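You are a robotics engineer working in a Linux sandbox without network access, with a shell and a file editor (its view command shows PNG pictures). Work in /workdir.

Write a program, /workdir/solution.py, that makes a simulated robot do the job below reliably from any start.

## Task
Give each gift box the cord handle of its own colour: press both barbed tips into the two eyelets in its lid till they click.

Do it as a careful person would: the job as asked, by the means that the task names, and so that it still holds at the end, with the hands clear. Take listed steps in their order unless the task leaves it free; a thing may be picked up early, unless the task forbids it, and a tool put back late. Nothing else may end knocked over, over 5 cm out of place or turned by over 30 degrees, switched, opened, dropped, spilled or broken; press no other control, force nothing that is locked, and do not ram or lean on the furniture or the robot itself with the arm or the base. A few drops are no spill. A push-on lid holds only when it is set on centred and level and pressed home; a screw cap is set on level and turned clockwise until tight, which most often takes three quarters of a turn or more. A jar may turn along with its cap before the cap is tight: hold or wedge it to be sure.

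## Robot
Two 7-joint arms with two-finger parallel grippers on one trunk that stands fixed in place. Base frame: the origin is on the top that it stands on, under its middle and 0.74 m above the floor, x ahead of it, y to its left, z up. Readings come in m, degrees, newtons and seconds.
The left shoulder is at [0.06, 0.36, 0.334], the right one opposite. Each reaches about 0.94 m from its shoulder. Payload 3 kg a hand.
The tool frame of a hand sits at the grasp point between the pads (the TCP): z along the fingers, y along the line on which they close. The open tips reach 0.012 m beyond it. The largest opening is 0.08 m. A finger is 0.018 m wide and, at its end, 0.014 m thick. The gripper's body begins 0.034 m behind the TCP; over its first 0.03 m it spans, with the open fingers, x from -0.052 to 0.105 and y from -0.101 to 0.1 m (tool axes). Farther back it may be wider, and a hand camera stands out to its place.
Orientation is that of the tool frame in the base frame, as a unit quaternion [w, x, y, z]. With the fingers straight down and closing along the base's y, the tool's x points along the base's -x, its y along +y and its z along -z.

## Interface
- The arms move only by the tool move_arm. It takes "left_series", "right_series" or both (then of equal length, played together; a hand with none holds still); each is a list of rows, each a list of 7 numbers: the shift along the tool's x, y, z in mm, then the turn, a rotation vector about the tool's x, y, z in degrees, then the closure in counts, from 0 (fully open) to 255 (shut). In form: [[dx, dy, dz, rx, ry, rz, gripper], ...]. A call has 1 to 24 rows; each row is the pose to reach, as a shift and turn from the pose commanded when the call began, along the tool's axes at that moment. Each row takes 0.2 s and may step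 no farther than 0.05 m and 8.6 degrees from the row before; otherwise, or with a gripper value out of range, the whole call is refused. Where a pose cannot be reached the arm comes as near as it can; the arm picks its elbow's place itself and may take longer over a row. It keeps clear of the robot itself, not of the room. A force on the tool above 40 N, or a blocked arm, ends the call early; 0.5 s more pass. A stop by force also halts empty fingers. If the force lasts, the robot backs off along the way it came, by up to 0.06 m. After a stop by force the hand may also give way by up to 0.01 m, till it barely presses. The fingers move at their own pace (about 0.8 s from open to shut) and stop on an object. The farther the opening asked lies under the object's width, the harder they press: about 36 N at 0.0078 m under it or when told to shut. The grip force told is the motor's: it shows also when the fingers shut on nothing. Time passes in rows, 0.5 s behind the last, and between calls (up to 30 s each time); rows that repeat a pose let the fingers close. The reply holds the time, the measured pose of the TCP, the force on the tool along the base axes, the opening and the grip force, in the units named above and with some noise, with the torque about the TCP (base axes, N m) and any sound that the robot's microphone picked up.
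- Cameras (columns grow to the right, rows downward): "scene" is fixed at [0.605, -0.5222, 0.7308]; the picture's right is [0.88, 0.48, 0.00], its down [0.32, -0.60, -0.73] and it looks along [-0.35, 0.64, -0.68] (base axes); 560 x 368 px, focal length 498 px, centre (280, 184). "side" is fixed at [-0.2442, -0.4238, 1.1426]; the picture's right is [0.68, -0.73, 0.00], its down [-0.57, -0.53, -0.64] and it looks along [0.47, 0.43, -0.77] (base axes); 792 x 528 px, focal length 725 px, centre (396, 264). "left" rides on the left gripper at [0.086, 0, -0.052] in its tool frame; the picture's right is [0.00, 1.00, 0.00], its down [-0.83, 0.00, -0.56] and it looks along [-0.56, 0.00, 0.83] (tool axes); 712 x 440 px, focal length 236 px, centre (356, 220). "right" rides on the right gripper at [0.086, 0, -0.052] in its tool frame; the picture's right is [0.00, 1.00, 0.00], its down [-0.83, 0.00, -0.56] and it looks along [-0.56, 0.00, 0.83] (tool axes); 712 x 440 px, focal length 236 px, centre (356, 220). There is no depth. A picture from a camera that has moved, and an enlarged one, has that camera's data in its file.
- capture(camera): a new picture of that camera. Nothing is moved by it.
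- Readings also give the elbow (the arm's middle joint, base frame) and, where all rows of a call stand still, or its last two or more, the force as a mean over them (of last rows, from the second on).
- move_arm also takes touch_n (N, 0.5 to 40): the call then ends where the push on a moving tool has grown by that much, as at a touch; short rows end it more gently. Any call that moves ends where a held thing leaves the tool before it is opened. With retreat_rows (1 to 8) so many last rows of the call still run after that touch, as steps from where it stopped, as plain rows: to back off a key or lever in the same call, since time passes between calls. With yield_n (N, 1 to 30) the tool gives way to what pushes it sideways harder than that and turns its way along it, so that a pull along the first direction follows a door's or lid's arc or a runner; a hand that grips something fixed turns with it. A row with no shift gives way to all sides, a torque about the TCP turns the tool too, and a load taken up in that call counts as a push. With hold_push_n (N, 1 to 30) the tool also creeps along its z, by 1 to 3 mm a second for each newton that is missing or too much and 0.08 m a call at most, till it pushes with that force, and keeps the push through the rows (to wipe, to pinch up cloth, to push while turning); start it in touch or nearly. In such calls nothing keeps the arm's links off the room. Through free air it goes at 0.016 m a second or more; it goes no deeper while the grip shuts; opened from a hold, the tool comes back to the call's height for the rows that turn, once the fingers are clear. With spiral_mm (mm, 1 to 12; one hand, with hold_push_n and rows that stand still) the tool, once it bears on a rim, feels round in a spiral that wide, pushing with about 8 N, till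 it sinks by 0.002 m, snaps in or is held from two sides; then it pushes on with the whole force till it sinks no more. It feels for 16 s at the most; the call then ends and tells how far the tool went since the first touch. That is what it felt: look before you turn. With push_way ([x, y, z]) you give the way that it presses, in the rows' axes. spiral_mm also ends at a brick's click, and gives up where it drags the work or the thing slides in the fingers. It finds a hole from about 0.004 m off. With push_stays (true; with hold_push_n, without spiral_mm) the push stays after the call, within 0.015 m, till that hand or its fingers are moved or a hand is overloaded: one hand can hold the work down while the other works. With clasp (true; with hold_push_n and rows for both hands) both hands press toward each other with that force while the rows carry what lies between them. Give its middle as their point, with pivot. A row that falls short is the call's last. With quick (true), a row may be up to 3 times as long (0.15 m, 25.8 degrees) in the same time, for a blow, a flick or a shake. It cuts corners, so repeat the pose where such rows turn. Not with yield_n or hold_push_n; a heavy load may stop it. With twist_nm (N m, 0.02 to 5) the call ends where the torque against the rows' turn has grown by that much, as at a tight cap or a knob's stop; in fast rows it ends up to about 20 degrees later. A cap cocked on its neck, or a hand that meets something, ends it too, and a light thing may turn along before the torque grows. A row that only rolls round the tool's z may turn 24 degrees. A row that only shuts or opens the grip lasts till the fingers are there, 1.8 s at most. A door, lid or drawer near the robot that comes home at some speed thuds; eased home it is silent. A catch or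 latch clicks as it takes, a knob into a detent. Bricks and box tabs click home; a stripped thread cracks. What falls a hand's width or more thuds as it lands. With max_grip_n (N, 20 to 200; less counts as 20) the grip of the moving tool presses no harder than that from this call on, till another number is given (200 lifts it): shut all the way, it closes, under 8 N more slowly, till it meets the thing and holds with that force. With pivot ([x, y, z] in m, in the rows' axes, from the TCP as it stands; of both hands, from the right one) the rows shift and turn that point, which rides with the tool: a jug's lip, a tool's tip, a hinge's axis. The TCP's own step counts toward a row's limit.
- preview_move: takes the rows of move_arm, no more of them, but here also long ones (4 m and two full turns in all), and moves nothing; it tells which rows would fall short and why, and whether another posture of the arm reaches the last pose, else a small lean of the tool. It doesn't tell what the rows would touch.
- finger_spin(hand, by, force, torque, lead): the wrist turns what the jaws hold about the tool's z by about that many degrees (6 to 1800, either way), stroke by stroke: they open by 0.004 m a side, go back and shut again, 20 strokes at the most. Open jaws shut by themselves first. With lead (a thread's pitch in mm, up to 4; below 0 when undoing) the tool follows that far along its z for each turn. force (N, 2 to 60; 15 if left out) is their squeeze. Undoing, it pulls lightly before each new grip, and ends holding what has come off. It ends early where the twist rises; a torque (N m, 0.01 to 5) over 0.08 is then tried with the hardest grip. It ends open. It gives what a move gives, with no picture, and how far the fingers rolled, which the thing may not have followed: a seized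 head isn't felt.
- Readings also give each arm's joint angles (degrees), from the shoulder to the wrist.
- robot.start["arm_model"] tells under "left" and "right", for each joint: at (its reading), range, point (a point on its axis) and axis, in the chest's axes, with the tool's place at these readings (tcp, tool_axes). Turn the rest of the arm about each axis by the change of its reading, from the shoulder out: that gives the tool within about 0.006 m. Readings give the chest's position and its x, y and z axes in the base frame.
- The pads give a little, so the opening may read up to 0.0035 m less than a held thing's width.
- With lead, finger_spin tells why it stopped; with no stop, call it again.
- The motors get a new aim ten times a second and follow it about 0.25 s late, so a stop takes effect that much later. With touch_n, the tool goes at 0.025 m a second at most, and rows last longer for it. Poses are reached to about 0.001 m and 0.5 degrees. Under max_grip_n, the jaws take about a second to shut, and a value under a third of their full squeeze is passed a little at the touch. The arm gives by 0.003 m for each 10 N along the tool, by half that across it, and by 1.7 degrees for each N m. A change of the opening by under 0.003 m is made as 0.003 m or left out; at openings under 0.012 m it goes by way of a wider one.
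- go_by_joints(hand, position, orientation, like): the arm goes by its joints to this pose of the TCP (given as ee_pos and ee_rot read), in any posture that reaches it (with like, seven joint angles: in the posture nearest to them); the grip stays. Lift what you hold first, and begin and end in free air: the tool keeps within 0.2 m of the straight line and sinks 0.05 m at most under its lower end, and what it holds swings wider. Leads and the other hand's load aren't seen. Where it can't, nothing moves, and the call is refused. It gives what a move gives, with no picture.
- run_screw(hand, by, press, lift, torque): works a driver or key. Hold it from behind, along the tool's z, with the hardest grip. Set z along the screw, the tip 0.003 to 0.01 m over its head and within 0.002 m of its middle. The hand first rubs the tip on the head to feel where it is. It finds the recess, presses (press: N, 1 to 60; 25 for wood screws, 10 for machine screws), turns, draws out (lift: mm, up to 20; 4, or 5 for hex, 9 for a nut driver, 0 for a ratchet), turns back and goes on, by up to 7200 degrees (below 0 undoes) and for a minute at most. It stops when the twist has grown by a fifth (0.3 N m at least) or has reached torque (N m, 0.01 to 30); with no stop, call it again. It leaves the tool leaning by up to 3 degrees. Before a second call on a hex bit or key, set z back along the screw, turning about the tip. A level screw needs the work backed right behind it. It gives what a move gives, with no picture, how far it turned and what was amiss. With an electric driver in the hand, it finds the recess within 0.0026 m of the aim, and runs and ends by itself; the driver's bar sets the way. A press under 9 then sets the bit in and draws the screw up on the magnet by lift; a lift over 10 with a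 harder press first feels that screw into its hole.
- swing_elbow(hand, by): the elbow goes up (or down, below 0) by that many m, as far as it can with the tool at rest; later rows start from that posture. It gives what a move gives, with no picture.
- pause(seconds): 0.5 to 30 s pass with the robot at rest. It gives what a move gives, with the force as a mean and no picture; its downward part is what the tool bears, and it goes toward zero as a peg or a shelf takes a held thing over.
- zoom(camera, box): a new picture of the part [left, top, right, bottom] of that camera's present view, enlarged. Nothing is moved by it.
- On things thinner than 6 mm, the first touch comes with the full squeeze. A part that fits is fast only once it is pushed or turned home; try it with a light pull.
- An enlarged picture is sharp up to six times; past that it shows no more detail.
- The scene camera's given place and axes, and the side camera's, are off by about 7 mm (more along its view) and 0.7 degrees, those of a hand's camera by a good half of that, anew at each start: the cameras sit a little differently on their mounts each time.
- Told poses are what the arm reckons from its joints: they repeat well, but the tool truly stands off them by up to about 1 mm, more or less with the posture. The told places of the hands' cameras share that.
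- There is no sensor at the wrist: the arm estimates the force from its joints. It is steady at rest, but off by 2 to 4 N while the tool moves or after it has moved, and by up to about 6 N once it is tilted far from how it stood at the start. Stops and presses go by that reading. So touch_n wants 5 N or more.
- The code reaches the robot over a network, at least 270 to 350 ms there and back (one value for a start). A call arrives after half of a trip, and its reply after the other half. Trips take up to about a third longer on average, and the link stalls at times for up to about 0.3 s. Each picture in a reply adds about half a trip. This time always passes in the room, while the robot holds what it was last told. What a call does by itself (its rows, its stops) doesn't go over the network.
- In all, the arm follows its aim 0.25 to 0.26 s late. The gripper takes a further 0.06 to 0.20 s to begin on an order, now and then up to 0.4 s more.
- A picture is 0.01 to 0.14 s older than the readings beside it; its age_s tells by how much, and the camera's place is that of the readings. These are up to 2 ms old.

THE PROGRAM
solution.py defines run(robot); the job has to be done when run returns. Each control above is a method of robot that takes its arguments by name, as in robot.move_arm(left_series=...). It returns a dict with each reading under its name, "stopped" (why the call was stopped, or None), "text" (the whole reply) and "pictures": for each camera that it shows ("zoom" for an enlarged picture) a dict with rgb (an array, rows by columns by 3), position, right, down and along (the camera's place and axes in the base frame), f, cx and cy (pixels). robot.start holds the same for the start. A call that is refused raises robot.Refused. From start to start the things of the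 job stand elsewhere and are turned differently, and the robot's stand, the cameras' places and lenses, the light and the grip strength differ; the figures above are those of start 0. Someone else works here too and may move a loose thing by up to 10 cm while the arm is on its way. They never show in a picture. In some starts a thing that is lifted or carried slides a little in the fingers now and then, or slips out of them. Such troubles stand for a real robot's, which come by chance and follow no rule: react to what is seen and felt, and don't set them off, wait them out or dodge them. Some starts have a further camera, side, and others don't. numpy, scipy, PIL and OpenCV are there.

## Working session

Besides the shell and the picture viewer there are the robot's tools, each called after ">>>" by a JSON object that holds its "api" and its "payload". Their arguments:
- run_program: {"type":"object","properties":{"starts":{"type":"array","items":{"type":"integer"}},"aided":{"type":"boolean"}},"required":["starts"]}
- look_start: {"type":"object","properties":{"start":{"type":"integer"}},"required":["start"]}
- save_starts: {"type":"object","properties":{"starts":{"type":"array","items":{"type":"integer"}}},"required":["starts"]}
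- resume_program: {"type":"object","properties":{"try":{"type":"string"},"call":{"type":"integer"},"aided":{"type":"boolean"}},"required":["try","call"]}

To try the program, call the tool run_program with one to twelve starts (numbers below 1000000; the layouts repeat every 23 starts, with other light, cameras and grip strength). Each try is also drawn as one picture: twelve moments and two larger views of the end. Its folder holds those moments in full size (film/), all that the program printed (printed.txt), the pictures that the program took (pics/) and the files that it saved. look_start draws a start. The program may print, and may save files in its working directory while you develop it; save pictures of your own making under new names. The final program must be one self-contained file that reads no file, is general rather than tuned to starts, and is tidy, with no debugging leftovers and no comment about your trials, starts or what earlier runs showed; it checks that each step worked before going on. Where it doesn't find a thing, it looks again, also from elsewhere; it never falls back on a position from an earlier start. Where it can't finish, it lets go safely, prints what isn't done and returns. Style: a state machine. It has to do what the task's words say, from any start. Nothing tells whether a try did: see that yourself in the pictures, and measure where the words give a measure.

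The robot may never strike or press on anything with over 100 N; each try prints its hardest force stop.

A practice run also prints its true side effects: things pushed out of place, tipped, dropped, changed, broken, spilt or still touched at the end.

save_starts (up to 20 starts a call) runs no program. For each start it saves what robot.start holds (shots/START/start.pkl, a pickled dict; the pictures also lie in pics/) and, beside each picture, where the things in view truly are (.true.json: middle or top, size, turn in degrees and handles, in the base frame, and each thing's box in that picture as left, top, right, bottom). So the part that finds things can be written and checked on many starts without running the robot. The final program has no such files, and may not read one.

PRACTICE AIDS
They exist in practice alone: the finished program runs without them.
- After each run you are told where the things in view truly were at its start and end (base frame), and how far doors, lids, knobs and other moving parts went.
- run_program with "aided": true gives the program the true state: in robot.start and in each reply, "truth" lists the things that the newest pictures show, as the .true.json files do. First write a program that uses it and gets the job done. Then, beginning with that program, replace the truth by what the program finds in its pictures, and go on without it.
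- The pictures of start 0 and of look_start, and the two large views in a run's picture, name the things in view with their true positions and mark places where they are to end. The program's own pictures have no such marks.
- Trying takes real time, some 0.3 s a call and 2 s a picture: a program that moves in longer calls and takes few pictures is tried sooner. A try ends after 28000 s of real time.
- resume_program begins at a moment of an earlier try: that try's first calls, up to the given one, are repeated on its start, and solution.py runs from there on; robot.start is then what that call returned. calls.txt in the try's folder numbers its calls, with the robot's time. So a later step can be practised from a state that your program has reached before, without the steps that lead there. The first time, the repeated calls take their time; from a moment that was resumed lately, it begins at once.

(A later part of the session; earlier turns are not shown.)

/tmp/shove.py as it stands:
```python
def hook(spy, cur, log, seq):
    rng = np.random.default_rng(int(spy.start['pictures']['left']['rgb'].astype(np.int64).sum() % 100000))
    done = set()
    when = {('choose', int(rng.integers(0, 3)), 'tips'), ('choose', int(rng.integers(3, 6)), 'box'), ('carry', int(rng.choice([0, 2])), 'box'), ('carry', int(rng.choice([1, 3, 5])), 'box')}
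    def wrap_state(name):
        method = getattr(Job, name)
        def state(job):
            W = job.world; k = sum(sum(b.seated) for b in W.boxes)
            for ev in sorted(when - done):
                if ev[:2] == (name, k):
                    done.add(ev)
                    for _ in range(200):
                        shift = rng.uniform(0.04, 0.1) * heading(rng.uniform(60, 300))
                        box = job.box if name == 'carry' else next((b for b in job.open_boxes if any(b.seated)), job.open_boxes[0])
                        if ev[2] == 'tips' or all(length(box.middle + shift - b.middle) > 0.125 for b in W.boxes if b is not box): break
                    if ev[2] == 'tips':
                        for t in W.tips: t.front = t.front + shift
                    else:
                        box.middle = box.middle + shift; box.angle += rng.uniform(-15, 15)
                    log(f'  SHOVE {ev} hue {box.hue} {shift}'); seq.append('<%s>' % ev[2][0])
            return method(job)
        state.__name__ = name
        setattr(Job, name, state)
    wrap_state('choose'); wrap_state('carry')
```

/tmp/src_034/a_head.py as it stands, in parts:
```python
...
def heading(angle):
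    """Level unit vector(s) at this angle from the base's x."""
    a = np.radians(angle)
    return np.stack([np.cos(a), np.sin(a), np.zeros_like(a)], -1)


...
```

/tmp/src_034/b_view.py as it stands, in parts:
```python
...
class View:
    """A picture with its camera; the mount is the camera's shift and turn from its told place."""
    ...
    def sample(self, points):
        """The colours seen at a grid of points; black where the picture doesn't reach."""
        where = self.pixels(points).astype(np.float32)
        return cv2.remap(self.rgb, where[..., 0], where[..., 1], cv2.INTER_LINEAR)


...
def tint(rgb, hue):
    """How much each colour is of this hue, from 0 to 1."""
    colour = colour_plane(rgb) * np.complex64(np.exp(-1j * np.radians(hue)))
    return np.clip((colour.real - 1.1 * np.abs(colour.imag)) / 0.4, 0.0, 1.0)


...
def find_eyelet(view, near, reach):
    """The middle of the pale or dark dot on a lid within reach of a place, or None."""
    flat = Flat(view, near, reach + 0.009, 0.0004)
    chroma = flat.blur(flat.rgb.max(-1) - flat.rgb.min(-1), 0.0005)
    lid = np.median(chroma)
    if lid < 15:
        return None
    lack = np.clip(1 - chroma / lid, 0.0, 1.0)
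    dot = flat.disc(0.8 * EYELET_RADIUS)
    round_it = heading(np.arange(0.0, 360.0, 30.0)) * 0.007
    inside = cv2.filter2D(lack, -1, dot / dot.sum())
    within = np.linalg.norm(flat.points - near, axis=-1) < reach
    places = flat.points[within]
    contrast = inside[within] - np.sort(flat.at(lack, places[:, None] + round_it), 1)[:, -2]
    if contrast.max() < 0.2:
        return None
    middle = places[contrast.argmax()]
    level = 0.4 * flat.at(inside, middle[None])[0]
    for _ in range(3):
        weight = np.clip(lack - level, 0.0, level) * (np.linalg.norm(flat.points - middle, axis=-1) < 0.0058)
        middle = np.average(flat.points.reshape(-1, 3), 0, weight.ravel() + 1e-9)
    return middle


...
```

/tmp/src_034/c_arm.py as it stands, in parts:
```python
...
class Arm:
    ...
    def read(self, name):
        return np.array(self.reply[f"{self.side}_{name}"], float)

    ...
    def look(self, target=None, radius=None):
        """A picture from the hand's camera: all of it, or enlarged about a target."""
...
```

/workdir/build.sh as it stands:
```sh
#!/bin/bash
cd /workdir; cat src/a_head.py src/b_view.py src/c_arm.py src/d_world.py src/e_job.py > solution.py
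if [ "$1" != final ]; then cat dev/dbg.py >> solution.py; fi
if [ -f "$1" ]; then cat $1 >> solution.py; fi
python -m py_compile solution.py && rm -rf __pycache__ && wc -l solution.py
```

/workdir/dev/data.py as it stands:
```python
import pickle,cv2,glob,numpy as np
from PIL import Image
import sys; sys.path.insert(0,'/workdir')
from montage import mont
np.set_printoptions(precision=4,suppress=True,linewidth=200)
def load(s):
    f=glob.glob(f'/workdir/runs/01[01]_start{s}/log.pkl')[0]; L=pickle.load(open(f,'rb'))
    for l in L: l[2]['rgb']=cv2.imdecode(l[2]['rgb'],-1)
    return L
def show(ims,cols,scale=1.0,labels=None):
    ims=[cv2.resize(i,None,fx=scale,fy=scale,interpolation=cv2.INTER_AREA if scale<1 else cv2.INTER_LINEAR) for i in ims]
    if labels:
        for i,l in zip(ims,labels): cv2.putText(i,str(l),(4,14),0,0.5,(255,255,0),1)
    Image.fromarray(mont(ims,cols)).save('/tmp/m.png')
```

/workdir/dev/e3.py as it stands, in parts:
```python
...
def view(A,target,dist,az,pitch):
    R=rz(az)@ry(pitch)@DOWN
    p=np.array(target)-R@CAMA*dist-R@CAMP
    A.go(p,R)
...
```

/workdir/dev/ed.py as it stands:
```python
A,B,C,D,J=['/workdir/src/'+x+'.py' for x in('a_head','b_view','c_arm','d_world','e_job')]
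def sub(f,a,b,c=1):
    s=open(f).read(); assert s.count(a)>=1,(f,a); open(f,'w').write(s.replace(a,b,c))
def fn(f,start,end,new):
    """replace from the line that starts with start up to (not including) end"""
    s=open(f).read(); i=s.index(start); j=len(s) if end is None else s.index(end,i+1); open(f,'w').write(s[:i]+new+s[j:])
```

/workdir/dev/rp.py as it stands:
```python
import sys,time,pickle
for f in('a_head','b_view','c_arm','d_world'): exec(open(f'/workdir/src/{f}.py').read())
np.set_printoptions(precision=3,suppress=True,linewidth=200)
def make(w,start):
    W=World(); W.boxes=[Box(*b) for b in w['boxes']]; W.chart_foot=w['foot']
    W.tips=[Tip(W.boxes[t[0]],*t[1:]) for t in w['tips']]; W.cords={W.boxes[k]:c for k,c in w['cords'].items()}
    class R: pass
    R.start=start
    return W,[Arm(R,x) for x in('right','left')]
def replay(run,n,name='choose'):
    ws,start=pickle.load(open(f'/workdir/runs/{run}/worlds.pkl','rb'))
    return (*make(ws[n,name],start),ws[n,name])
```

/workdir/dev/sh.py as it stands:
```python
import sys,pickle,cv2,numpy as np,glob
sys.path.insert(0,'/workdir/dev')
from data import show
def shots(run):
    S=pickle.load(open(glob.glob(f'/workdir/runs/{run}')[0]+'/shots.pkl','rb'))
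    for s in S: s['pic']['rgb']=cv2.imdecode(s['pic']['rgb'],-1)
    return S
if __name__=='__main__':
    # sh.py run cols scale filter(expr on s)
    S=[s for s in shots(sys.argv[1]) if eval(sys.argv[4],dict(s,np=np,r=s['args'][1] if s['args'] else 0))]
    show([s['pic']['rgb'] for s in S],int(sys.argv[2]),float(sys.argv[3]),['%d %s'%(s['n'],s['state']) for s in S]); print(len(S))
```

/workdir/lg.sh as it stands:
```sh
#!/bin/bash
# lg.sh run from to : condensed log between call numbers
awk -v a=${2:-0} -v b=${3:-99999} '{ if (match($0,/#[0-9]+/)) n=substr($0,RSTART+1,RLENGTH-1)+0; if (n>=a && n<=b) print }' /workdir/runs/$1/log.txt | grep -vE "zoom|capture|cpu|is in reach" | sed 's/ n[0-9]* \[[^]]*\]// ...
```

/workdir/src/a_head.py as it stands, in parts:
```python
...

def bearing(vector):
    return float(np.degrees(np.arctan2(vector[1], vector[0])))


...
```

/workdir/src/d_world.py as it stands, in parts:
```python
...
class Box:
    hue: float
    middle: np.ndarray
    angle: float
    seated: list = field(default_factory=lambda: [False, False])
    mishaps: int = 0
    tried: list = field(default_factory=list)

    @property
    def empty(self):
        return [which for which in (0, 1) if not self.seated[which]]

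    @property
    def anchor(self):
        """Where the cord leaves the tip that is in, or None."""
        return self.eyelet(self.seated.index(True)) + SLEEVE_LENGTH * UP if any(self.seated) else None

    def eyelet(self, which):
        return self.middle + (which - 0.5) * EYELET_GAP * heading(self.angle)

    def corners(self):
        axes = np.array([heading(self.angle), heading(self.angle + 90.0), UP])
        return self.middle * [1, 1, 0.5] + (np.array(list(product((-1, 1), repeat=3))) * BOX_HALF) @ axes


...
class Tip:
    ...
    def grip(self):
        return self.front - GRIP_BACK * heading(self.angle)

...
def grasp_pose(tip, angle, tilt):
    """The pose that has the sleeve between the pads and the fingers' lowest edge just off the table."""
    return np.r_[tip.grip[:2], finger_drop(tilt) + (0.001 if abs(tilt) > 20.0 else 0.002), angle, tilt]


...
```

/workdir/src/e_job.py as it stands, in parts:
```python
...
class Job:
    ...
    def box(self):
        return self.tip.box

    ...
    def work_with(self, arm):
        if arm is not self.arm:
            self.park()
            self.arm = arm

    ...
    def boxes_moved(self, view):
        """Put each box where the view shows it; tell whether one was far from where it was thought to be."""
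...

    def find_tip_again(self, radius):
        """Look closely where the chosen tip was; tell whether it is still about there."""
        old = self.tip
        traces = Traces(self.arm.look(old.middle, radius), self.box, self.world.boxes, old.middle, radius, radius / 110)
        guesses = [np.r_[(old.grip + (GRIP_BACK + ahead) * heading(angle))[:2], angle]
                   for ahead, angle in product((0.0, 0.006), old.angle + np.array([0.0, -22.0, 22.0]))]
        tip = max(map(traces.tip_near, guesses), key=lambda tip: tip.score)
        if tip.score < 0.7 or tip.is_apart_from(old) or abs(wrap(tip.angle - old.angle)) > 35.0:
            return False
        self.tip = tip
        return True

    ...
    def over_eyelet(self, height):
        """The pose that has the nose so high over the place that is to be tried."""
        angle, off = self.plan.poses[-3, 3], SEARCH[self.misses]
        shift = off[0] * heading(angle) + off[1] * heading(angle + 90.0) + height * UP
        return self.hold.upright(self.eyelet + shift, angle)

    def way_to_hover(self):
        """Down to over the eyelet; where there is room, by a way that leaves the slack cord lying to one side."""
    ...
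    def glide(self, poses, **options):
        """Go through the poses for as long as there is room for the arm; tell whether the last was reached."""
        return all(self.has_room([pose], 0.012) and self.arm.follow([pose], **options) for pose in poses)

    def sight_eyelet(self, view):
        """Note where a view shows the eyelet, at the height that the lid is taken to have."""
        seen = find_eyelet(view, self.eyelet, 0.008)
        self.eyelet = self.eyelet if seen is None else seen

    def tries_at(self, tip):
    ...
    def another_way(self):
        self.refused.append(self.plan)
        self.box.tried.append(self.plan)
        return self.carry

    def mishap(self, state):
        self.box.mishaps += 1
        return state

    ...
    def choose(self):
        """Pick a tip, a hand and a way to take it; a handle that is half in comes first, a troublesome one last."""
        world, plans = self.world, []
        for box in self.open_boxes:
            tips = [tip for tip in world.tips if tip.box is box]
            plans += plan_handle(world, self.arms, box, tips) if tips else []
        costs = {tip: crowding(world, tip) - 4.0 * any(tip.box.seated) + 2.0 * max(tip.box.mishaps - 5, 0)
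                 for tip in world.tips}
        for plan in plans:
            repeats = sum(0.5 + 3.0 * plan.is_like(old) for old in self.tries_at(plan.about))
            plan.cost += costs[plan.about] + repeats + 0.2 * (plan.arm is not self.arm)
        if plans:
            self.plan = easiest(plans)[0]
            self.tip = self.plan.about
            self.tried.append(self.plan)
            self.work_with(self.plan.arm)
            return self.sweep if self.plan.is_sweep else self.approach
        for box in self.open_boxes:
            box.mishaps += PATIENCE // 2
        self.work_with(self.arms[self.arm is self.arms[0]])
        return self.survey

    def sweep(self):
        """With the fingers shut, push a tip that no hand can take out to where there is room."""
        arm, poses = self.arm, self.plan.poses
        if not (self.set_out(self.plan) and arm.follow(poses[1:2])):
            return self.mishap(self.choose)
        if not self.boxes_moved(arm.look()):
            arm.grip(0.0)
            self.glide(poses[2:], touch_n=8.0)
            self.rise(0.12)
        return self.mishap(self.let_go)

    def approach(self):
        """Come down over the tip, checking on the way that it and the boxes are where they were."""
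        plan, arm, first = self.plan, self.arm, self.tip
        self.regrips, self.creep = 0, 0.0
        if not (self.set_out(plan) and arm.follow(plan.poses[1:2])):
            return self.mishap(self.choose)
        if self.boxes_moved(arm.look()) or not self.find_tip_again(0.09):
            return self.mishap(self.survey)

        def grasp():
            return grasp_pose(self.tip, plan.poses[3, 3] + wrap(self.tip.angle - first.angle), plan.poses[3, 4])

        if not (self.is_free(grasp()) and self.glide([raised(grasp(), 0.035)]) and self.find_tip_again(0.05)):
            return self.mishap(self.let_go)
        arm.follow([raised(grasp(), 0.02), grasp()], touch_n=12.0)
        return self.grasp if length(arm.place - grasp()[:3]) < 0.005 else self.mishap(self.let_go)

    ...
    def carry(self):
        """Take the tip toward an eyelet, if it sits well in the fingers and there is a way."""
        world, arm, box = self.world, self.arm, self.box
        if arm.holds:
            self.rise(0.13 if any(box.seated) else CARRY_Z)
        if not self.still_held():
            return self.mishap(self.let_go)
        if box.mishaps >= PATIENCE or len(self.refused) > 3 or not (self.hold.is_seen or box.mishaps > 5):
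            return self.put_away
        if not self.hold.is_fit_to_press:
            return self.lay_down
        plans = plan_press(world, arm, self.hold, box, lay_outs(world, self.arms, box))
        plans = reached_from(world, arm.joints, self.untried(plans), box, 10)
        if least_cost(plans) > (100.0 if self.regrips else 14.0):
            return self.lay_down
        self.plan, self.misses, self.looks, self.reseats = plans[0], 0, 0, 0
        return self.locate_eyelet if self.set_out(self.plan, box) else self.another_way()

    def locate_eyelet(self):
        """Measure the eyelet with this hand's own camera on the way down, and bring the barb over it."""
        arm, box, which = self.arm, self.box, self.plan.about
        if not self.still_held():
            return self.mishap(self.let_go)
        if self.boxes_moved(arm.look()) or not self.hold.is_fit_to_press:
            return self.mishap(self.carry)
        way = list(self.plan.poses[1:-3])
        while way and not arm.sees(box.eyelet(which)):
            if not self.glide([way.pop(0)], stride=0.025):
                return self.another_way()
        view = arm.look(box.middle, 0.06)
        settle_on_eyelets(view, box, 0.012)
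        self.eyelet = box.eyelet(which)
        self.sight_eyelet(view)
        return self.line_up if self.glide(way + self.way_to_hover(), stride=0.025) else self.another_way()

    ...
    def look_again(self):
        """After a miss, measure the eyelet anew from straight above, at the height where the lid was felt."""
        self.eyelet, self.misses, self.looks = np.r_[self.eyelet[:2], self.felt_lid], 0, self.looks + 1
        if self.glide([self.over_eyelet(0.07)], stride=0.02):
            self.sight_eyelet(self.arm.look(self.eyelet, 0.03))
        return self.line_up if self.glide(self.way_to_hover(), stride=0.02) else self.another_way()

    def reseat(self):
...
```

>>> {"api": "run_program", "payload": {"starts": [191,193,194,195,207,208], "aided": true}}

```text
start 191: the program ran to its end; ended at 776 s after 410 calls; force stops 0; side effects: none; picture: runs/035_start191/film.png
truly, at the start (base frame, m): purple cord handle middle [0.292, 0.016, 0.003]; purple cord tip middle [0.339, 0.076, 0.007], turned -62.0 degrees; purple cord tip middle [0.368, 0.023, 0.007], turned -62.0 degrees; pink cord handle middle [0.258, -0.194, 0.003]; pink cord tip middle [0.307, -0.135, 0.007], turned -63.0 degrees; pink cord tip middle [0.334, -0.189, 0.007], turned -63.0 degrees; green cord handle middle [0.136, 0.13, 0.003]; green cord tip middle [0.211, 0.143, 0.007], turned -104.0 degrees; green cord tip middle [0.197, 0.084, 0.007], turned -104.0 degrees; handle chart middle [0.624, 0.035, 0.113], turned -91.0 degrees; green gift box middle [0.429, -0.172, 0.03], turned -111.0 degrees; purple cord spool middle [0.635, 0.48, 0.045], turned -90.0 degrees; green webbing roll middle [0.625, -0.43, 0.013], turned -90.0 degrees; pink gift box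 middle [0.456, 0.008, 0.03], turned -94.0 degrees; purple gift box middle [0.422, 0.166, 0.03], turned -99.0 degrees
truly, at the end (base frame, m): purple cord handle middle [0.41, 0.169, 0.074]; purple cord tip middle [0.416, 0.131, 0.066], turned -90.0 degrees; purple cord tip middle [0.428, 0.202, 0.066], turned -10.0 degrees; pink cord handle middle [0.473, 0.001, 0.07]; pink cord tip middle [0.454, -0.028, 0.066], turned 62.0 degrees; pink cord tip middle [0.458, 0.044, 0.066], turned 44.0 degrees; green cord handle middle [0.438, -0.185, 0.075]; green cord tip middle [0.443, -0.139, 0.066], turned 107.0 degrees; green cord tip middle [0.417, -0.207, 0.066], turned 43.0 degrees
776 s Scag<b>ClClumPo ScagClubmPo S<t>caScagClumPo Scag<b>CLRgClubmPAo ScagClubmPo ScagCLRgClumPkumPo S<b>cScagCLRgClubmPo SF [2, 2, 2]

start 193: the program ran to its end; ended at 795 s after 422 calls; force stops 0; side effects: none; picture: runs/035_start193/film.png
truly, at the start (base frame, m): purple cord handle middle [0.32, -0.095, 0.003]; purple cord tip middle [0.377, -0.045, 0.007], turned -72.0 degrees; purple cord tip middle [0.395, -0.102, 0.007], turned -72.0 degrees; pink cord handle middle [0.195, -0.179, 0.003]; pink cord tip middle [0.247, -0.124, 0.007], turned -66.0 degrees; pink cord tip middle [0.271, -0.179, 0.007], turned -66.0 degrees; green cord handle middle [0.154, 0.114, 0.003]; green cord tip middle [0.229, 0.104, 0.007], turned -120.0 degrees; green cord tip middle [0.199, 0.053, 0.007], turned -120.0 degrees; green gift box middle [0.421, -0.229, 0.03], turned -70.0 degrees; handle chart middle [0.618, 0.031, 0.113], turned -90.0 degrees; purple cord spool middle [0.635, 0.43, 0.045], turned -90.0 degrees; purple gift box middle [0.45, 0.166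, 0.03], turned -116.0 degrees; green webbing roll middle [0.625, -0.48, 0.013], turned -90.0 degrees; pink gift box middle [0.453, -0.005, 0.03], turned -93.0 degrees
truly, at the end (base frame, m): purple cord handle middle [0.478, 0.15, 0.061]; purple cord tip middle [0.465, 0.198, 0.066], turned 27.0 degrees; purple cord tip middle [0.434, 0.133, 0.066], turned -67.0 degrees; pink cord handle middle [0.467, 0.003, 0.073]; pink cord tip middle [0.451, -0.039, 0.066], turned 62.0 degrees; pink cord tip middle [0.455, 0.033, 0.066], turned -77.0 degrees; green cord handle middle [0.433, -0.209, 0.072]; green cord tip middle [0.433, -0.263, 0.066], turned 178.0 degrees; green cord tip middle [0.409, -0.196, 0.066], turned -52.0 degrees
794 s ScagClumPo S<t>caScag<b>CLo ScagClubmPXPo Scacag<b>ClClumPo ScagClubmPo ScagClumPo S<b>cagCLRgClubmPAo ScagCLRgCLRgClubmPo SF [2, 2, 2]

start 194: the program ran to its end; ended at 756 s after 393 calls; force stops 0; side effects: none; picture: runs/035_start194/film.png
truly, at the start (base frame, m): purple cord handle middle [0.257, -0.049, 0.003]; purple cord tip middle [0.332, -0.037, 0.007], turned -104.0 degrees; purple cord tip middle [0.318, -0.095, 0.007], turned -104.0 degrees; pink cord handle middle [0.173, -0.149, 0.003]; pink cord tip middle [0.231, -0.099, 0.007], turned -72.0 degrees; pink cord tip middle [0.249, -0.157, 0.007], turned -72.0 degrees; green cord handle middle [0.25, 0.036, 0.003]; green cord tip middle [0.287, 0.102, 0.007], turned -52.0 degrees; green cord tip middle [0.324, 0.055, 0.007], turned -52.0 degrees; green gift box middle [0.468, -0.194, 0.03], turned -94.0 degrees; purple gift box middle [0.446, 0.182, 0.03], turned -118.0 degrees; handle chart middle [0.614, -0.018, 0.113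], turned -91.0 degrees; pink gift box middle [0.427, -0.043, 0.03], turned -113.0 degrees; green webbing roll middle [0.625, -0.48, 0.013], turned -90.0 degrees; purple cord spool middle [0.635, 0.43, 0.045], turned -90.0 degrees
truly, at the end (base frame, m): purple cord handle middle [0.453, 0.154, 0.069]; purple cord tip middle [0.415, 0.141, 0.067], turned -159.0 degrees; purple cord tip middle [0.457, 0.2, 0.066], turned -39.0 degrees; pink cord handle middle [0.459, -0.047, 0.064]; pink cord tip middle [0.413, -0.077, 0.066], turned 173.0 degrees; pink cord tip middle [0.441, -0.01, 0.066], turned -61.0 degrees; green cord handle middle [0.458, -0.193, 0.072]; green cord tip middle [0.47, -0.158, 0.066], turned -152.0 degrees; green cord tip middle [0.466, -0.23, 0.066], turned -19.0 degrees
756 s Scag<b>ClumPAo ScagClumPo S<t>caScagCLRgClubmPo ScagClumPo Scag<b>CLRgCAo ScagClubmPo S<b>cagClClumPo ScagClubmPo SF [2, 2, 2]

start 195: the program ran to its end; ended at 839 s after 508 calls; force stops 0; side effects: none; picture: runs/035_start195/film.png
truly, at the start (base frame, m): purple cord handle middle [0.265, 0.048, 0.003]; purple cord tip middle [0.339, 0.062, 0.007], turned -102.0 degrees; purple cord tip middle [0.326, 0.003, 0.007], turned -102.0 degrees; pink cord handle middle [0.219, -0.096, 0.003]; pink cord tip middle [0.289, -0.068, 0.007], turned -91.0 degrees; pink cord tip middle [0.288, -0.128, 0.007], turned -91.0 degrees; green cord handle middle [0.187, 0.163, 0.003]; green cord tip middle [0.261, 0.179, 0.007], turned -101.0 degrees; green cord tip middle [0.249, 0.12, 0.007], turned -101.0 degrees; handle chart middle [0.624, 0.049, 0.113], turned -87.0 degrees; green gift box middle [0.447, -0.123, 0.03], turned -80.0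 degrees; purple gift box middle [0.453, 0.222, 0.03], turned -117.0 degrees; pink gift box middle [0.46, 0.029, 0.03], turned -94.0 degrees; purple cord spool middle [0.635, 0.48, 0.045], turned -90.0 degrees; green webbing roll middle [0.625, -0.43, 0.013], turned -90.0 degrees
truly, at the end (base frame, m): purple cord handle middle [0.474, 0.198, 0.049]; purple cord tip middle [0.437, 0.19, 0.066], turned 151.0 degrees; purple cord tip middle [0.508, 0.212, 0.007], turned 13.0 degrees; pink cord handle middle [0.47, 0.021, 0.076]; pink cord tip middle [0.463, 0.066, 0.066], turned 73.0 degrees; pink cord tip middle [0.458, -0.006, 0.066], turned 22.0 degrees; green cord handle middle [0.48, -0.134, 0.06]; green cord tip middle [0.442, -0.106, 0.066], turned 153.0 degrees; green cord tip middle [0.456, -0.177, 0.067], turned 166.0 degrees
Not done: 1 of 2 tips aren't in the box at [0.45 0.22].
838 s ScagClumPo Scag<b>ClubmPkubmPmPmPmPmPXo ScagClumPo S<t>caScag<b>ClubmPkubmPmPmPmPmPmPmPmPmPAo ScagClubmPo ScagClumPo S<b>cagCLRgo ScagClumCLRgClubmPo ScScSF [1, 2, 2]

start 207: the program ran to its end; ended at 716 s after 412 calls; force stops 0; side effects: none; picture: runs/035_start207/film.png
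truly, at the start (base frame, m): purple cord handle middle [0.228, 0.011, 0.003]; purple cord tip middle [0.293, 0.051, 0.007], turned -81.0 degrees; purple cord tip middle [0.302, -0.008, 0.007], turned -81.0 degrees; pink cord handle middle [0.237, -0.12, 0.003]; pink cord tip middle [0.296, -0.073, 0.007], turned -75.0 degrees; pink cord tip middle [0.312, -0.131, 0.007], turned -75.0 degrees; green cord handle middle [0.24, 0.312, 0.003]; green cord tip middle [0.316, 0.306, 0.007], turned -118.0 degrees; green cord tip middle [0.288, 0.253, 0.007], turned -118.0 degrees; handle chart middle [0.613, 0.127, 0.113], turned -92.0 degrees; purple cord spool middle [0.635, 0.53, 0.045], turned -90.0 degrees; pink gift box middle [0.435, 0.044, 0.03], turned -84.0 degrees; purple gift box middle [0.449, 0.236, 0.03], turned -78.0 degrees; green gift box middle [0.445, -0.124, 0.03], turned -117.0 degrees
truly, at the end (base frame, m): purple cord handle middle [0.465, 0.243, 0.076]; purple cord tip middle [0.442, 0.272, 0.066], turned 146.0 degrees; purple cord tip middle [0.456, 0.201, 0.066], turned 46.0 degrees; pink cord handle middle [0.439, 0.036, 0.073]; pink cord tip middle [0.432, 0.08, 0.066], turned 27.0 degrees; pink cord tip middle [0.439, 0.008, 0.066], turned -6.0 degrees; green cord handle middle [0.454, -0.121, 0.072]; green cord tip middle [0.461, -0.092, 0.066], turned 164.0 degrees; green cord tip middle [0.429, -0.156, 0.066], turned 168.0 degrees
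716 s ScagClumPo ScagCLRgClubmPo S<t>caScag<b>CLRgClClumPo Scag<b>CLRgClubmPAo ScagClubmPo S<b>cagClClumPXPo ScagClubmPo SF [2, 2, 2]

start 208: the program ran to its end; ended at 674 s after 364 calls; force stops 1, the hardest at 40 N; side effects: none; picture: runs/035_start208/film.png
truly, at the start (base frame, m): purple cord handle middle [0.247, -0.017, 0.003]; purple cord tip middle [0.319, -0.015, 0.007], turned -107.0 degrees; purple cord tip middle [0.301, -0.074, 0.006], turned -107.0 degrees; pink cord handle middle [0.2, -0.2, 0.003]; pink cord tip middle [0.245, -0.138, 0.007], turned -59.0 degrees; pink cord tip middle [0.275, -0.19, 0.007], turned -59.0 degrees; green cord handle middle [0.174, -0.031, 0.003]; green cord tip middle [0.213, 0.034, 0.006], turned -59.0 degrees; green cord tip middle [0.243, -0.012, 0.007], turned -66.0 degrees; green gift box middle [0.451, -0.275, 0.03], turned -104.0 degrees; handle chart middle [0.616, -0.128, 0.113], turned -93.0 degrees; pink gift box middle [0.414, -0.056, 0.03], turned -79.0 degrees; green webbing roll middle [0.625, -0.53, 0.013], turned -90.0 degrees; purple cord spool middle [0.635, 0.38, 0.045], turned -90.0 degrees; purple gift box middle [0.422, 0.1, 0.03], turned -62.0 degrees
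truly, at the end (base frame, m): purple cord handle middle [0.404, 0.072, 0.065]; purple cord tip middle [0.439, 0.069, 0.066], turned 58.0 degrees; purple cord tip middle [0.405, 0.131, 0.066], turned -53.0 degrees; pink cord handle middle [0.408, -0.062, 0.073]; pink cord tip middle [0.407, -0.021, 0.066], turned 133.0 degrees; pink cord tip middle [0.421, -0.091, 0.066], turned -117.0 degrees; green cord handle middle [0.464, -0.282, 0.076]; green cord tip middle [0.46, -0.239, 0.066], turned 124.0 degrees; green cord tip middle [0.442, -0.309, 0.066], turned 61.0 degrees
674 s ScagCLRgClumPo S<t>caScagClubmPo Scag<b>ClClumPkumPo Scag<b>CLRgo ScagClumPo S<b>cagCLRgClubmPo ScagClubmPo SF [2, 2, 2]
```

```bash
cd /workdir; grep -h -B1 "SHOVE" runs/035_*/log.txt | grep -A0 SHOVE | grep box | cut -c1-100 | head -0; for r in 191 193 194 195 207 208; do echo == $r; grep -A1 "SHOVE.*box" runs/035_start$r/log.txt | grep -v "^--" | paste - - | cut -c1-120; done; grep -n STOPPED runs/035_start208/log.txt | cut -c1-250; ./lg.sh 035_start195 85 112 150 | head -60
```

```text
== 191
  SHOVE ('carry', 0, 'box') hue -85.5 [-0.0472 -0.0471  0.    ]	carry @81.4 #40
  SHOVE ('carry', 3, 'box') hue -26.5 [-0.0506  0.0191  0.    ]	carry @358.8 #184
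  SHOVE ('choose', 5, 'box') hue 134.5 [-0.0903 -0.031   0.    ]	choose @674.1 #351
== 193
  SHOVE ('carry', 1, 'box') hue -93.5 [ 0.0135 -0.0445  0.    ]	carry @180.9 #89
  SHOVE ('carry', 2, 'box') hue 139.5 [-0.0769  0.0582  0.    ]	carry @336.9 #163
  SHOVE ('choose', 5, 'box') hue -34.5 [-0.0673  0.0579  0.    ]	choose @549.6 #282
== 194
  SHOVE ('carry', 0, 'box') hue 129.5 [-0.0522  0.026   0.    ]	carry @82.9 #40
  SHOVE ('carry', 3, 'box') hue -81.5 [-0.0814 -0.0427  0.    ]	carry @466.2 #235
  SHOVE ('choose', 4, 'box') hue -20.5 [-0.093  -0.0292  0.    ]	choose @591.5 #303
== 195
  SHOVE ('carry', 1, 'box') hue -91.5 [ 0.0198 -0.0439  0.    ]	carry @152.8 #84
  SHOVE ('carry', 2, 'box') hue 141.5 [ 0.0181 -0.0681  0.    ]	carry @375.3 #221
  SHOVE ('choose', 4, 'box') hue -91.5 [-0.0302 -0.0464  0.    ]	choose @650.1 #404
== 207
  SHOVE ('carry', 2, 'box') hue 125.5 [-0.05    0.0169  0.    ]	carry @279.5 #145
  SHOVE ('carry', 3, 'box') hue 125.5 [-0.0718  0.0613  0.    ]	carry @408.7 #209
  SHOVE ('choose', 4, 'box') hue -74.5 [ 0.0079 -0.042   0.    ]	choose @559.8 #309
== 208
  SHOVE ('carry', 2, 'box') hue -76.5 [0.0169 0.0369 0.    ]	carry @301.9 #146
  SHOVE ('carry', 3, 'box') hue -76.5 [-0.0031  0.0612  0.    ]	carry @400.2 #204
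  SHOVE ('choose', 4, 'box') hue -76.5 [-0.0435  0.0685  0.    ]	choose @523.8 #268
260:    #143 298.9 move_arm l n2 [-20.5   0.3  28.6  -0.8   0.3   0.4 165.8] -> [ 0.2872 -0.0691  0.0153] F [ 0.4 -0.1 -0.5] w 0.0281 q [  61.   29.    2.  134. -110.   28.  -28.] STOPPED stopped in row 2 (left hand): the force on the tool passed its
 #85 155.0 move_arm l -> [0.2949 0.2374 0.13 ] F [-0.9 -0.1 -1.7] w 0.0110 q [ 20. -3. 3. 156. 7. 63. 6.]
 hold [19.6174 -1.0666 26.0256] 35.7 -> [19.409 -1.291 25.7757] 35.7 y0.4
 #87 go_by_joints REFUSED it found no way there; nothing moved
 #88 159.0 go_by_joints l -> [0.3845 0.1581 0.1521] F [-1.5 0.3 -0.6] w 0.0110 q [ 18. -3. 1. 156. 65. 48. -72.]
 #89 161.8 go_by_joints l -> [0.4821 0.2188 0.1711] F [ 1.3 -0.5 -2.1] w 0.0110 q [ 15. -3. -2. 155. 121. 35. -150.]
 plan left hue -91 cost 2.2 first [ 0.482 0.219 0.171 -50. 54.297] last [ 0.451 0.257 0.139 -50. 54.297] about 1
locate_eyelet @161.8 #90
 hold [19.409 -1.291 25.7757] 35.7 -> [19.8077 -1.181 26.257 ] 35.7 y0.0
 #94 165.2 move_arm l -> [0.5269 0.1987 0.1701] F [ 0.9 0.9 -1.3] w 0.0110 q [ 16. 4. -1. 146. 122. 33. -149.]
 #95 166.8 move_arm l -> [0.5275 0.198 0.1149] F [1.3 0.5 0.2] w 0.0110 q [ 12. 13. 2. 144. 128. 37. -158.]
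 #96 168.2 move_arm l -> [0.4818 0.2191 0.1206] F [ 2.3 0. -2.6] w 0.0110 q [ 11. 6. 1. 153. 128. 40. -160.]
 boxes -91 [0.472 0.1785] 64.9 [1 0] m0; -33 [0.4598 0.0297] 86.5 [0 0] m0; 141 [ 0.4466 -0.1226] 99.7 [0 0] m0
 eyelet [0.4873 0.2111 0.0605] felt 0.0605
line_up @168.2 #96
 hold [19.8077 -1.181 26.257 ] 35.7 -> [20.2089 -1.3379 26.7357] 35.7 y0.4
 boxes -91 [0.472 0.1785] 64.9 [1 0] m0; -33 [0.4598 0.0297] 86.5 [0 0] m0; 141 [ 0.4466 -0.1226] 99.7 [0 0] m0
 eyelet [0.4873 0.2111 0.0605] felt 0.0605
brush @168.2 #98
 #99 173.9 move_arm l -> [0.482 0.2192 0.0963] F [ 0.5 1.1 -1.8] w 0.0110 q [ 11. 11. 0. 152. 130. 42. -164.]
 hold [20.2089 -1.3379 26.7357] 35.7 -> [19.7274 -1.1273 26.1685] 35.7 y0.4
aim @173.9 #100
 #101 175.7 move_arm l -> [0.4819 0.2194 0.0963] F [ 0.5 0.9 -1.8] w 0.0110 q [ 11. 11. 0. 152. 130. 42. -164.]
 hold [19.7274 -1.1273 26.1685] 35.7 -> [19.7675 -1.3296 26.2164] 35.7 y0.1
press @175.7 #102
 #103 177.7 move_arm l -> [0.482 0.2197 0.0913] F [ 1.4 0. -0.5] w 0.0110 q [ 11. 12. 0. 152. 131. 42. -165.]
 #104 178.8 move_arm l -> [0.482 0.2197 0.091 ] F [0.2 0.2 6.2] w 0.0110 q [ 11. 12. 0. 152. 131. 43. -165.]
 #105 180.1 move_arm l -> [0.4821 0.2198 0.0908] F [-1.1 0. 11.8] w 0.0110 q [ 11. 12. 0. 152. 131. 43. -165.]
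 #106 181.2 move_arm l -> [0.4818 0.2195 0.0968] F [ 0.9 0.1 -2.4] w 0.0110 q [ 11. 11. 0. 152. 130. 42. -164.]
 eyelet [0.4873 0.2111 0.0605] felt 0.0595
look_again @181.2 #106
 #107 182.9 move_arm l -> [0.4824 0.2196 0.1615] F [ 0.9 -0.5 -2.7] w 0.0110 q [ 12. -1. 1. 155. 123. 36. -152.]
 #109 184.8 move_arm l -> [0.5277 0.1976 0.1689] F [ 0.6 1.3 -2.9] w 0.0110 q [ 13. 4. 3. 146. 122. 32. -149.]
 #110 186.2 move_arm l -> [0.5272 0.1985 0.1128] F [ 0.3 -0.4 -0.2] w 0.0110 q [ 12. 13. 2. 144. 129. 37. -159.]
 #111 187.6 move_arm l -> [0.4823 0.219 0.1202] F [ 2.9 0.5 -2.3] w 0.0110 q [ 11. 6. 1. 153. 128. 40. -160.]
 eyelet [0.4873 0.2111 0.0595] felt 0.0595
line_up @187.6 #111
 hold [19.7675 -1.3296 26.2164] 35.7 -> [19.9598 -0.804 26.4461] 35.7 y0.4
```

```bash
cd /workdir; sed -n '246,268p' runs/035_start208/log.txt | grep -vE "cpu" | cut -c1-420; sed -n '141,146p' runs/035_start208/calls.txt | cut -c1-300; python dev/sh.py 035_start208 3 0.7 "133<n<147"
```

```text
choose @273.1 #135
  plan left hue -76 cost 6.9 first [  0.288  -0.07    0.34  162.251 -36.   ] last [  0.288  -0.07    0.016 162.251 -36.   ] about 
approach @273.1 #135
    #136 290.5 go_by_joints l like [ 68. -19.  -1. 145. -46.  38. -97.] -> [ 0.2881 -0.0696  0.3403] F [3.2 1.1 0.2] w 0.0281 q [ 67. -19.  -0. 145. -46.  38. -98.]
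    #137 290.5 preview_move l every row is in reach
    #138 293.1 move_arm l n7 [-126.2   -0.4  173.2    0.1   -0.1    0.   165.8] -> [ 0.2884 -0.0693  0.126 ] F [1.8 0.6 0.1] w 0.0281 q [ 60.  10.   3. 143. -91.  25. -50.]
    #139 293.1 capture l
    #140 293.1 zoom l
    tip [ 0.3064 -0.0755  0.0063] -> along -0.7 side 0.0 turn 1 s1.32
    #141 295.8 move_arm l n3 [-44.7   0.2  60.2   0.7  -0.1  -0.7 165.8] -> [ 0.2876 -0.0695  0.0512] F [ 1.2 -1.7  1. ] w 0.0281 q [  60.   23.    4.  138. -103.   27.  -36.]
    #142 295.8 zoom l
    tip [ 0.3059 -0.0749  0.0063] -> along 0.0 side -0.2 turn -1 s1.32
    #143 298.9 move_arm l n2 [-20.5   0.3  28.6  -0.8   0.3   0.4 165.8] -> [ 0.2872 -0.0691  0.0153] F [ 0.4 -0.1 -0.5] w 0.0281 q [  61.   29.    2.  134. -110.   28.  -28.] STOPPED stopped in row 2 (left hand): the force on the tool passed its limit at 40 N (the readings are from after the stop); the commanded pose is now the measured one
grasp @298.9 #143
    #144 300.9 move_arm l n3 [  0.   0.   0.   0.   0.   0. 255.] -> [ 0.2872 -0.069   0.0153] F [ 0.2 -0.1  0. ] w 0.0109 q [  61.   29.    2.  134. -110.   28.  -28.]
    #145 301.9 move_arm l n1 [ 20.4   0.1 -28.1   0.1   0.    0.1 255. ] -> [ 0.2876 -0.0684  0.0504] F [ 2.1  0.6 -2.2] w 0.0109 q [  61.   23.    2.  138. -105.   26.  -34.]
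    #146 301.9 zoom l
    hold [20.294   0.     25.8527] 36.0 -> [20.1678  1.3639 25.7029] 36.0 y0.9
  SHOVE ('carry', 2, 'box') hue -76.5 [0.0169 0.0369 0.    ]
141 296.1 s zoom
142 298.9 s move_arm
143 300.9 s move_arm
144 301.9 s move_arm
145 302.2 s zoom
146 307.0 s move_arm
5
```

View /tmp/m.png

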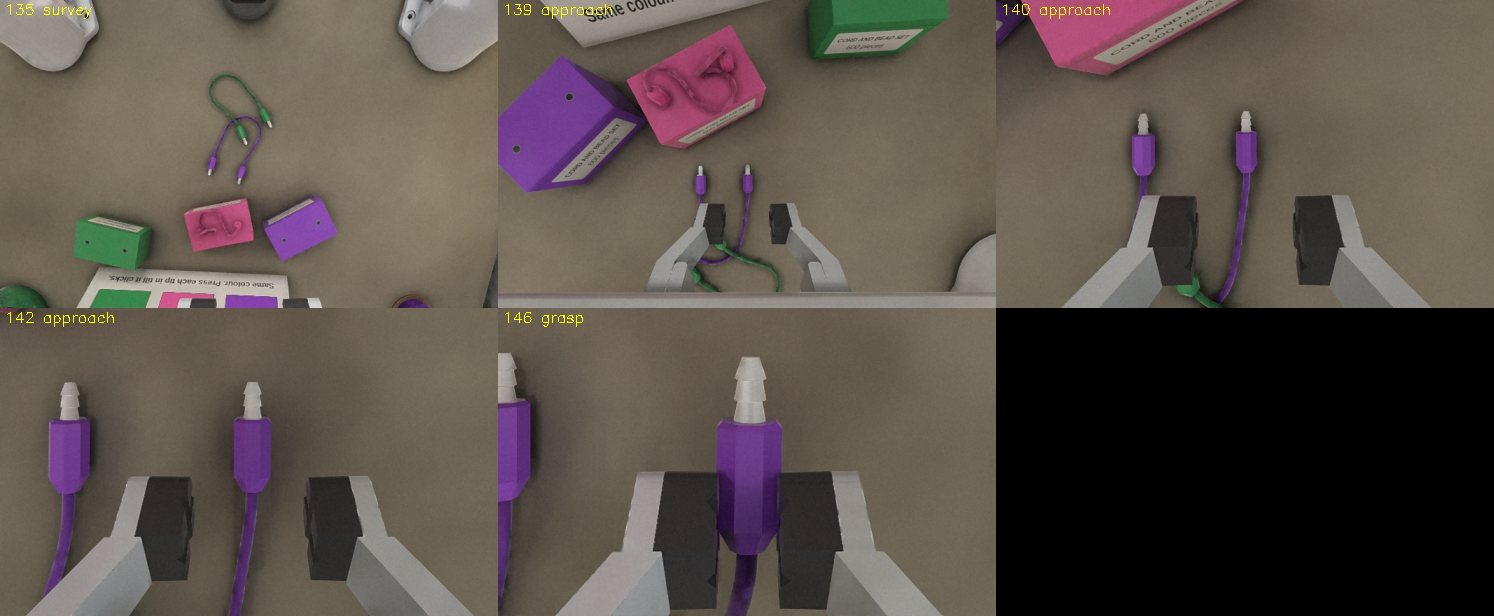

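```bash
cd /workdir; grep -n "passed its limit" runs/0[23]*/log.txt | sed 's/ n[0-9]* \[[^]]*\]//; s/q \[[^]]*\]//; s/STOPPED.*limit//' | cut -c1-170 | tail -20; grep -c "STOPPED.*touch" runs/034*/log.txt | head -12 | tr '\n' ' '
cat > dev/x15.py <<'EOF'
exec(open('/workdir/dev/rp.py').read())
import glob,re
sys.path.insert(0,'/workdir/dev')
from sh import shots
tot=0; miss=[]
for d in sorted(sum([glob.glob(f'/workdir/runs/{p}*') for p in sys.argv[1:]],[])):
    run=d.split('/')[-1]
    try: S=shots(run)
    except Exception: continue
    for i,s in enumerate(S):
        if s['state']=='line_up' and s['args'] and abs(s['args'][1]-0.02)<1e-6:
            e=s['args'][0]; b=find_eyelet(View(s['pic'],s['mount']),e,0.004) is not None
            p=[x for x in S[:i] if x['state'] in('locate_eyelet','look_again') and x['args'] and x['args'][1] in(0.06,0.03)][-1]
            a=find_eyelet(View(p['pic'],p['mount']),e,0.004) is not None
            tot+=1
            if not(a and b): miss.append((run,p['n'],s['n'],a,b))
print(tot,len(miss),'first only',sum(m[3] for m in miss),'second only',sum(m[4] for m in miss))
print([m[:3] for m in miss if not m[3] and not m[4]])
print([m[:3] for m in miss if not m[3] and m[4]])
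EOF
python dev/x15.py 028 029 034
```

```text
runs/024_start94/log.txt:257:    #145 259.9 move_arm l -> [0.4141 0.0226 0.0795] F [-4.7  0.3  3.2] w 0.0115   at 40 N (the readings are from after the stop); the command
runs/027_start120/log.txt:631:    #369 616.2 move_arm l -> [ 0.2006 -0.1332  0.0129] F [0.7 0.5 0.7] w 0.0277   at 40 N (the readings are from after the stop); the comman
runs/027_start124/log.txt:264:    #152 270.1 move_arm r -> [ 0.4383 -0.2748  0.0747] F [ 1.3 -1.  -1.3] w 0.0111   at 40 N (the readings are from after the stop); the com
runs/035_start208/log.txt:260:    #143 298.9 move_arm l -> [ 0.2872 -0.0691  0.0153] F [ 0.4 -0.1 -0.5] w 0.0281   at 40 N (the readings are from after the stop); the com
runs/034_start170/log.txt:0 runs/034_start171/log.txt:0 runs/034_start172/log.txt:0 runs/034_start184/log.txt:0 runs/034_start185/log.txt:0 runs/034_start186/log.txt:0 runs/034_start187/log.txt:0 runs/034_start188/log.txt:0 runs/034_start189/log.txt:0 runs/034_start190/log.txt:0 runs/034_start192/log.txt:0 runs/034_start211/log.txt:0 218 12 first only 12 second only 0
[]
[]
```

```bash
cd /workdir; cat > /tmp/e.py <<'EOF'
exec(open('/workdir/dev/ed.py').read())
sub(D,"(0.001 if abs(tilt) > 20.0 else 0.002)","(0.0015 if abs(tilt) > 20.0 else 0.0023)")
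sub(J,'''    @property
    def open_boxes(self):''','''    @property
    def idle_arm(self):
        return self.arms[self.arm is self.arms[0]]

    @property
    def open_boxes(self):''')
sub(J,"self.work_with(self.arms[self.arm is self.arms[0]])","self.work_with(self.idle_arm)")
sub(J,'''    def find_tip_again(self, radius):''','''    def check_boxes(self):
        """Look at the boxes with both hands' cameras; tell whether they still stand where they were."""
        return not any([self.boxes_moved(view) for view in (self.idle_arm.look(self.box.middle, 0.2), self.arm.look())])

    def find_tip_again(self, radius):''')
sub(J,'''        """Note where a view shows the eyelet, at the height that the lid is taken to have."""
        seen = find_eyelet(view, self.eyelet, 0.008)
        self.eyelet = self.eyelet if seen is None else seen
''','''        """Note where a view shows the eyelet, at the height that the lid is taken to have; tell whether it does."""
        seen = find_eyelet(view, self.eyelet, 0.008)
        if seen is None or np.median(tint(view.sample(seen + 0.01 * RING[None]), self.box.hue)) < 0.4:
            return False
        self.eyelet = seen
        return True
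''')
sub(A,'''def bearing(vector):''','''RING = heading(np.arange(0.0, 360.0, 30.0))


def bearing(vector):''')
sub(B,'''    round_it = heading(np.arange(0.0, 360.0, 30.0)) * 0.007
''','')
sub(B,"places[:, None] + round_it","places[:, None] + 0.007 * RING")
sub(J,"        if not self.boxes_moved(arm.look()):\n            arm.grip(0.0)","        if self.check_boxes():\n            arm.grip(0.0)")
sub(J,"        if self.boxes_moved(arm.look()) or not self.find_tip_again(0.09):","        if not (self.check_boxes() and self.find_tip_again(0.09)):")
sub(J,"        if self.boxes_moved(arm.look()) or not self.hold.is_fit_to_press:","        if not (self.check_boxes() and self.hold.is_fit_to_press):")
sub(J,'''        self.sight_eyelet(view)
        return self.line_up if self.glide(way''','''        if not self.sight_eyelet(view):
            self.check_boxes()
            return self.mishap(self.another_way())
        return self.line_up if self.glide(way''')
sub(J,'''        if self.glide([self.over_eyelet(0.07)], stride=0.02):
            self.sight_eyelet(self.arm.look(self.eyelet, 0.03))
        return self.line_up if self.glide(self.way_to_hover(), stride=0.02) else self.another_way()
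''','''        if self.glide([self.over_eyelet(0.07)], stride=0.02) and self.sight_eyelet(self.arm.look(self.eyelet, 0.03)):
            return self.line_up if self.glide(self.way_to_hover(), stride=0.02) else self.another_way()
        return self.mishap(self.another_way())
''')
sub(J,'''            return self.put_away
        if not self.hold.is_fit_to_press:
            return self.lay_down
''','''            return self.put_away
        self.check_boxes()
        if not self.hold.is_fit_to_press:
            return self.lay_down
''')
EOF
python /tmp/e.py; awk 'length>120 {print FILENAME": "FNR": "length}' src/*.py
python - <<'EOF'
s=open('/tmp/shove.py').read()
# shift the belief on arrival at the box too, after the carry's own check
s=s.replace("('carry', int(rng.choice([1, 3, 5])), 'box')}","('carry', int(rng.choice([1, 3, 5])), 'box')}")
open('/tmp/shove.py','w').write(s)
EOF
./build.sh /tmp/shove.py
```

```text
1929 solution.py
```

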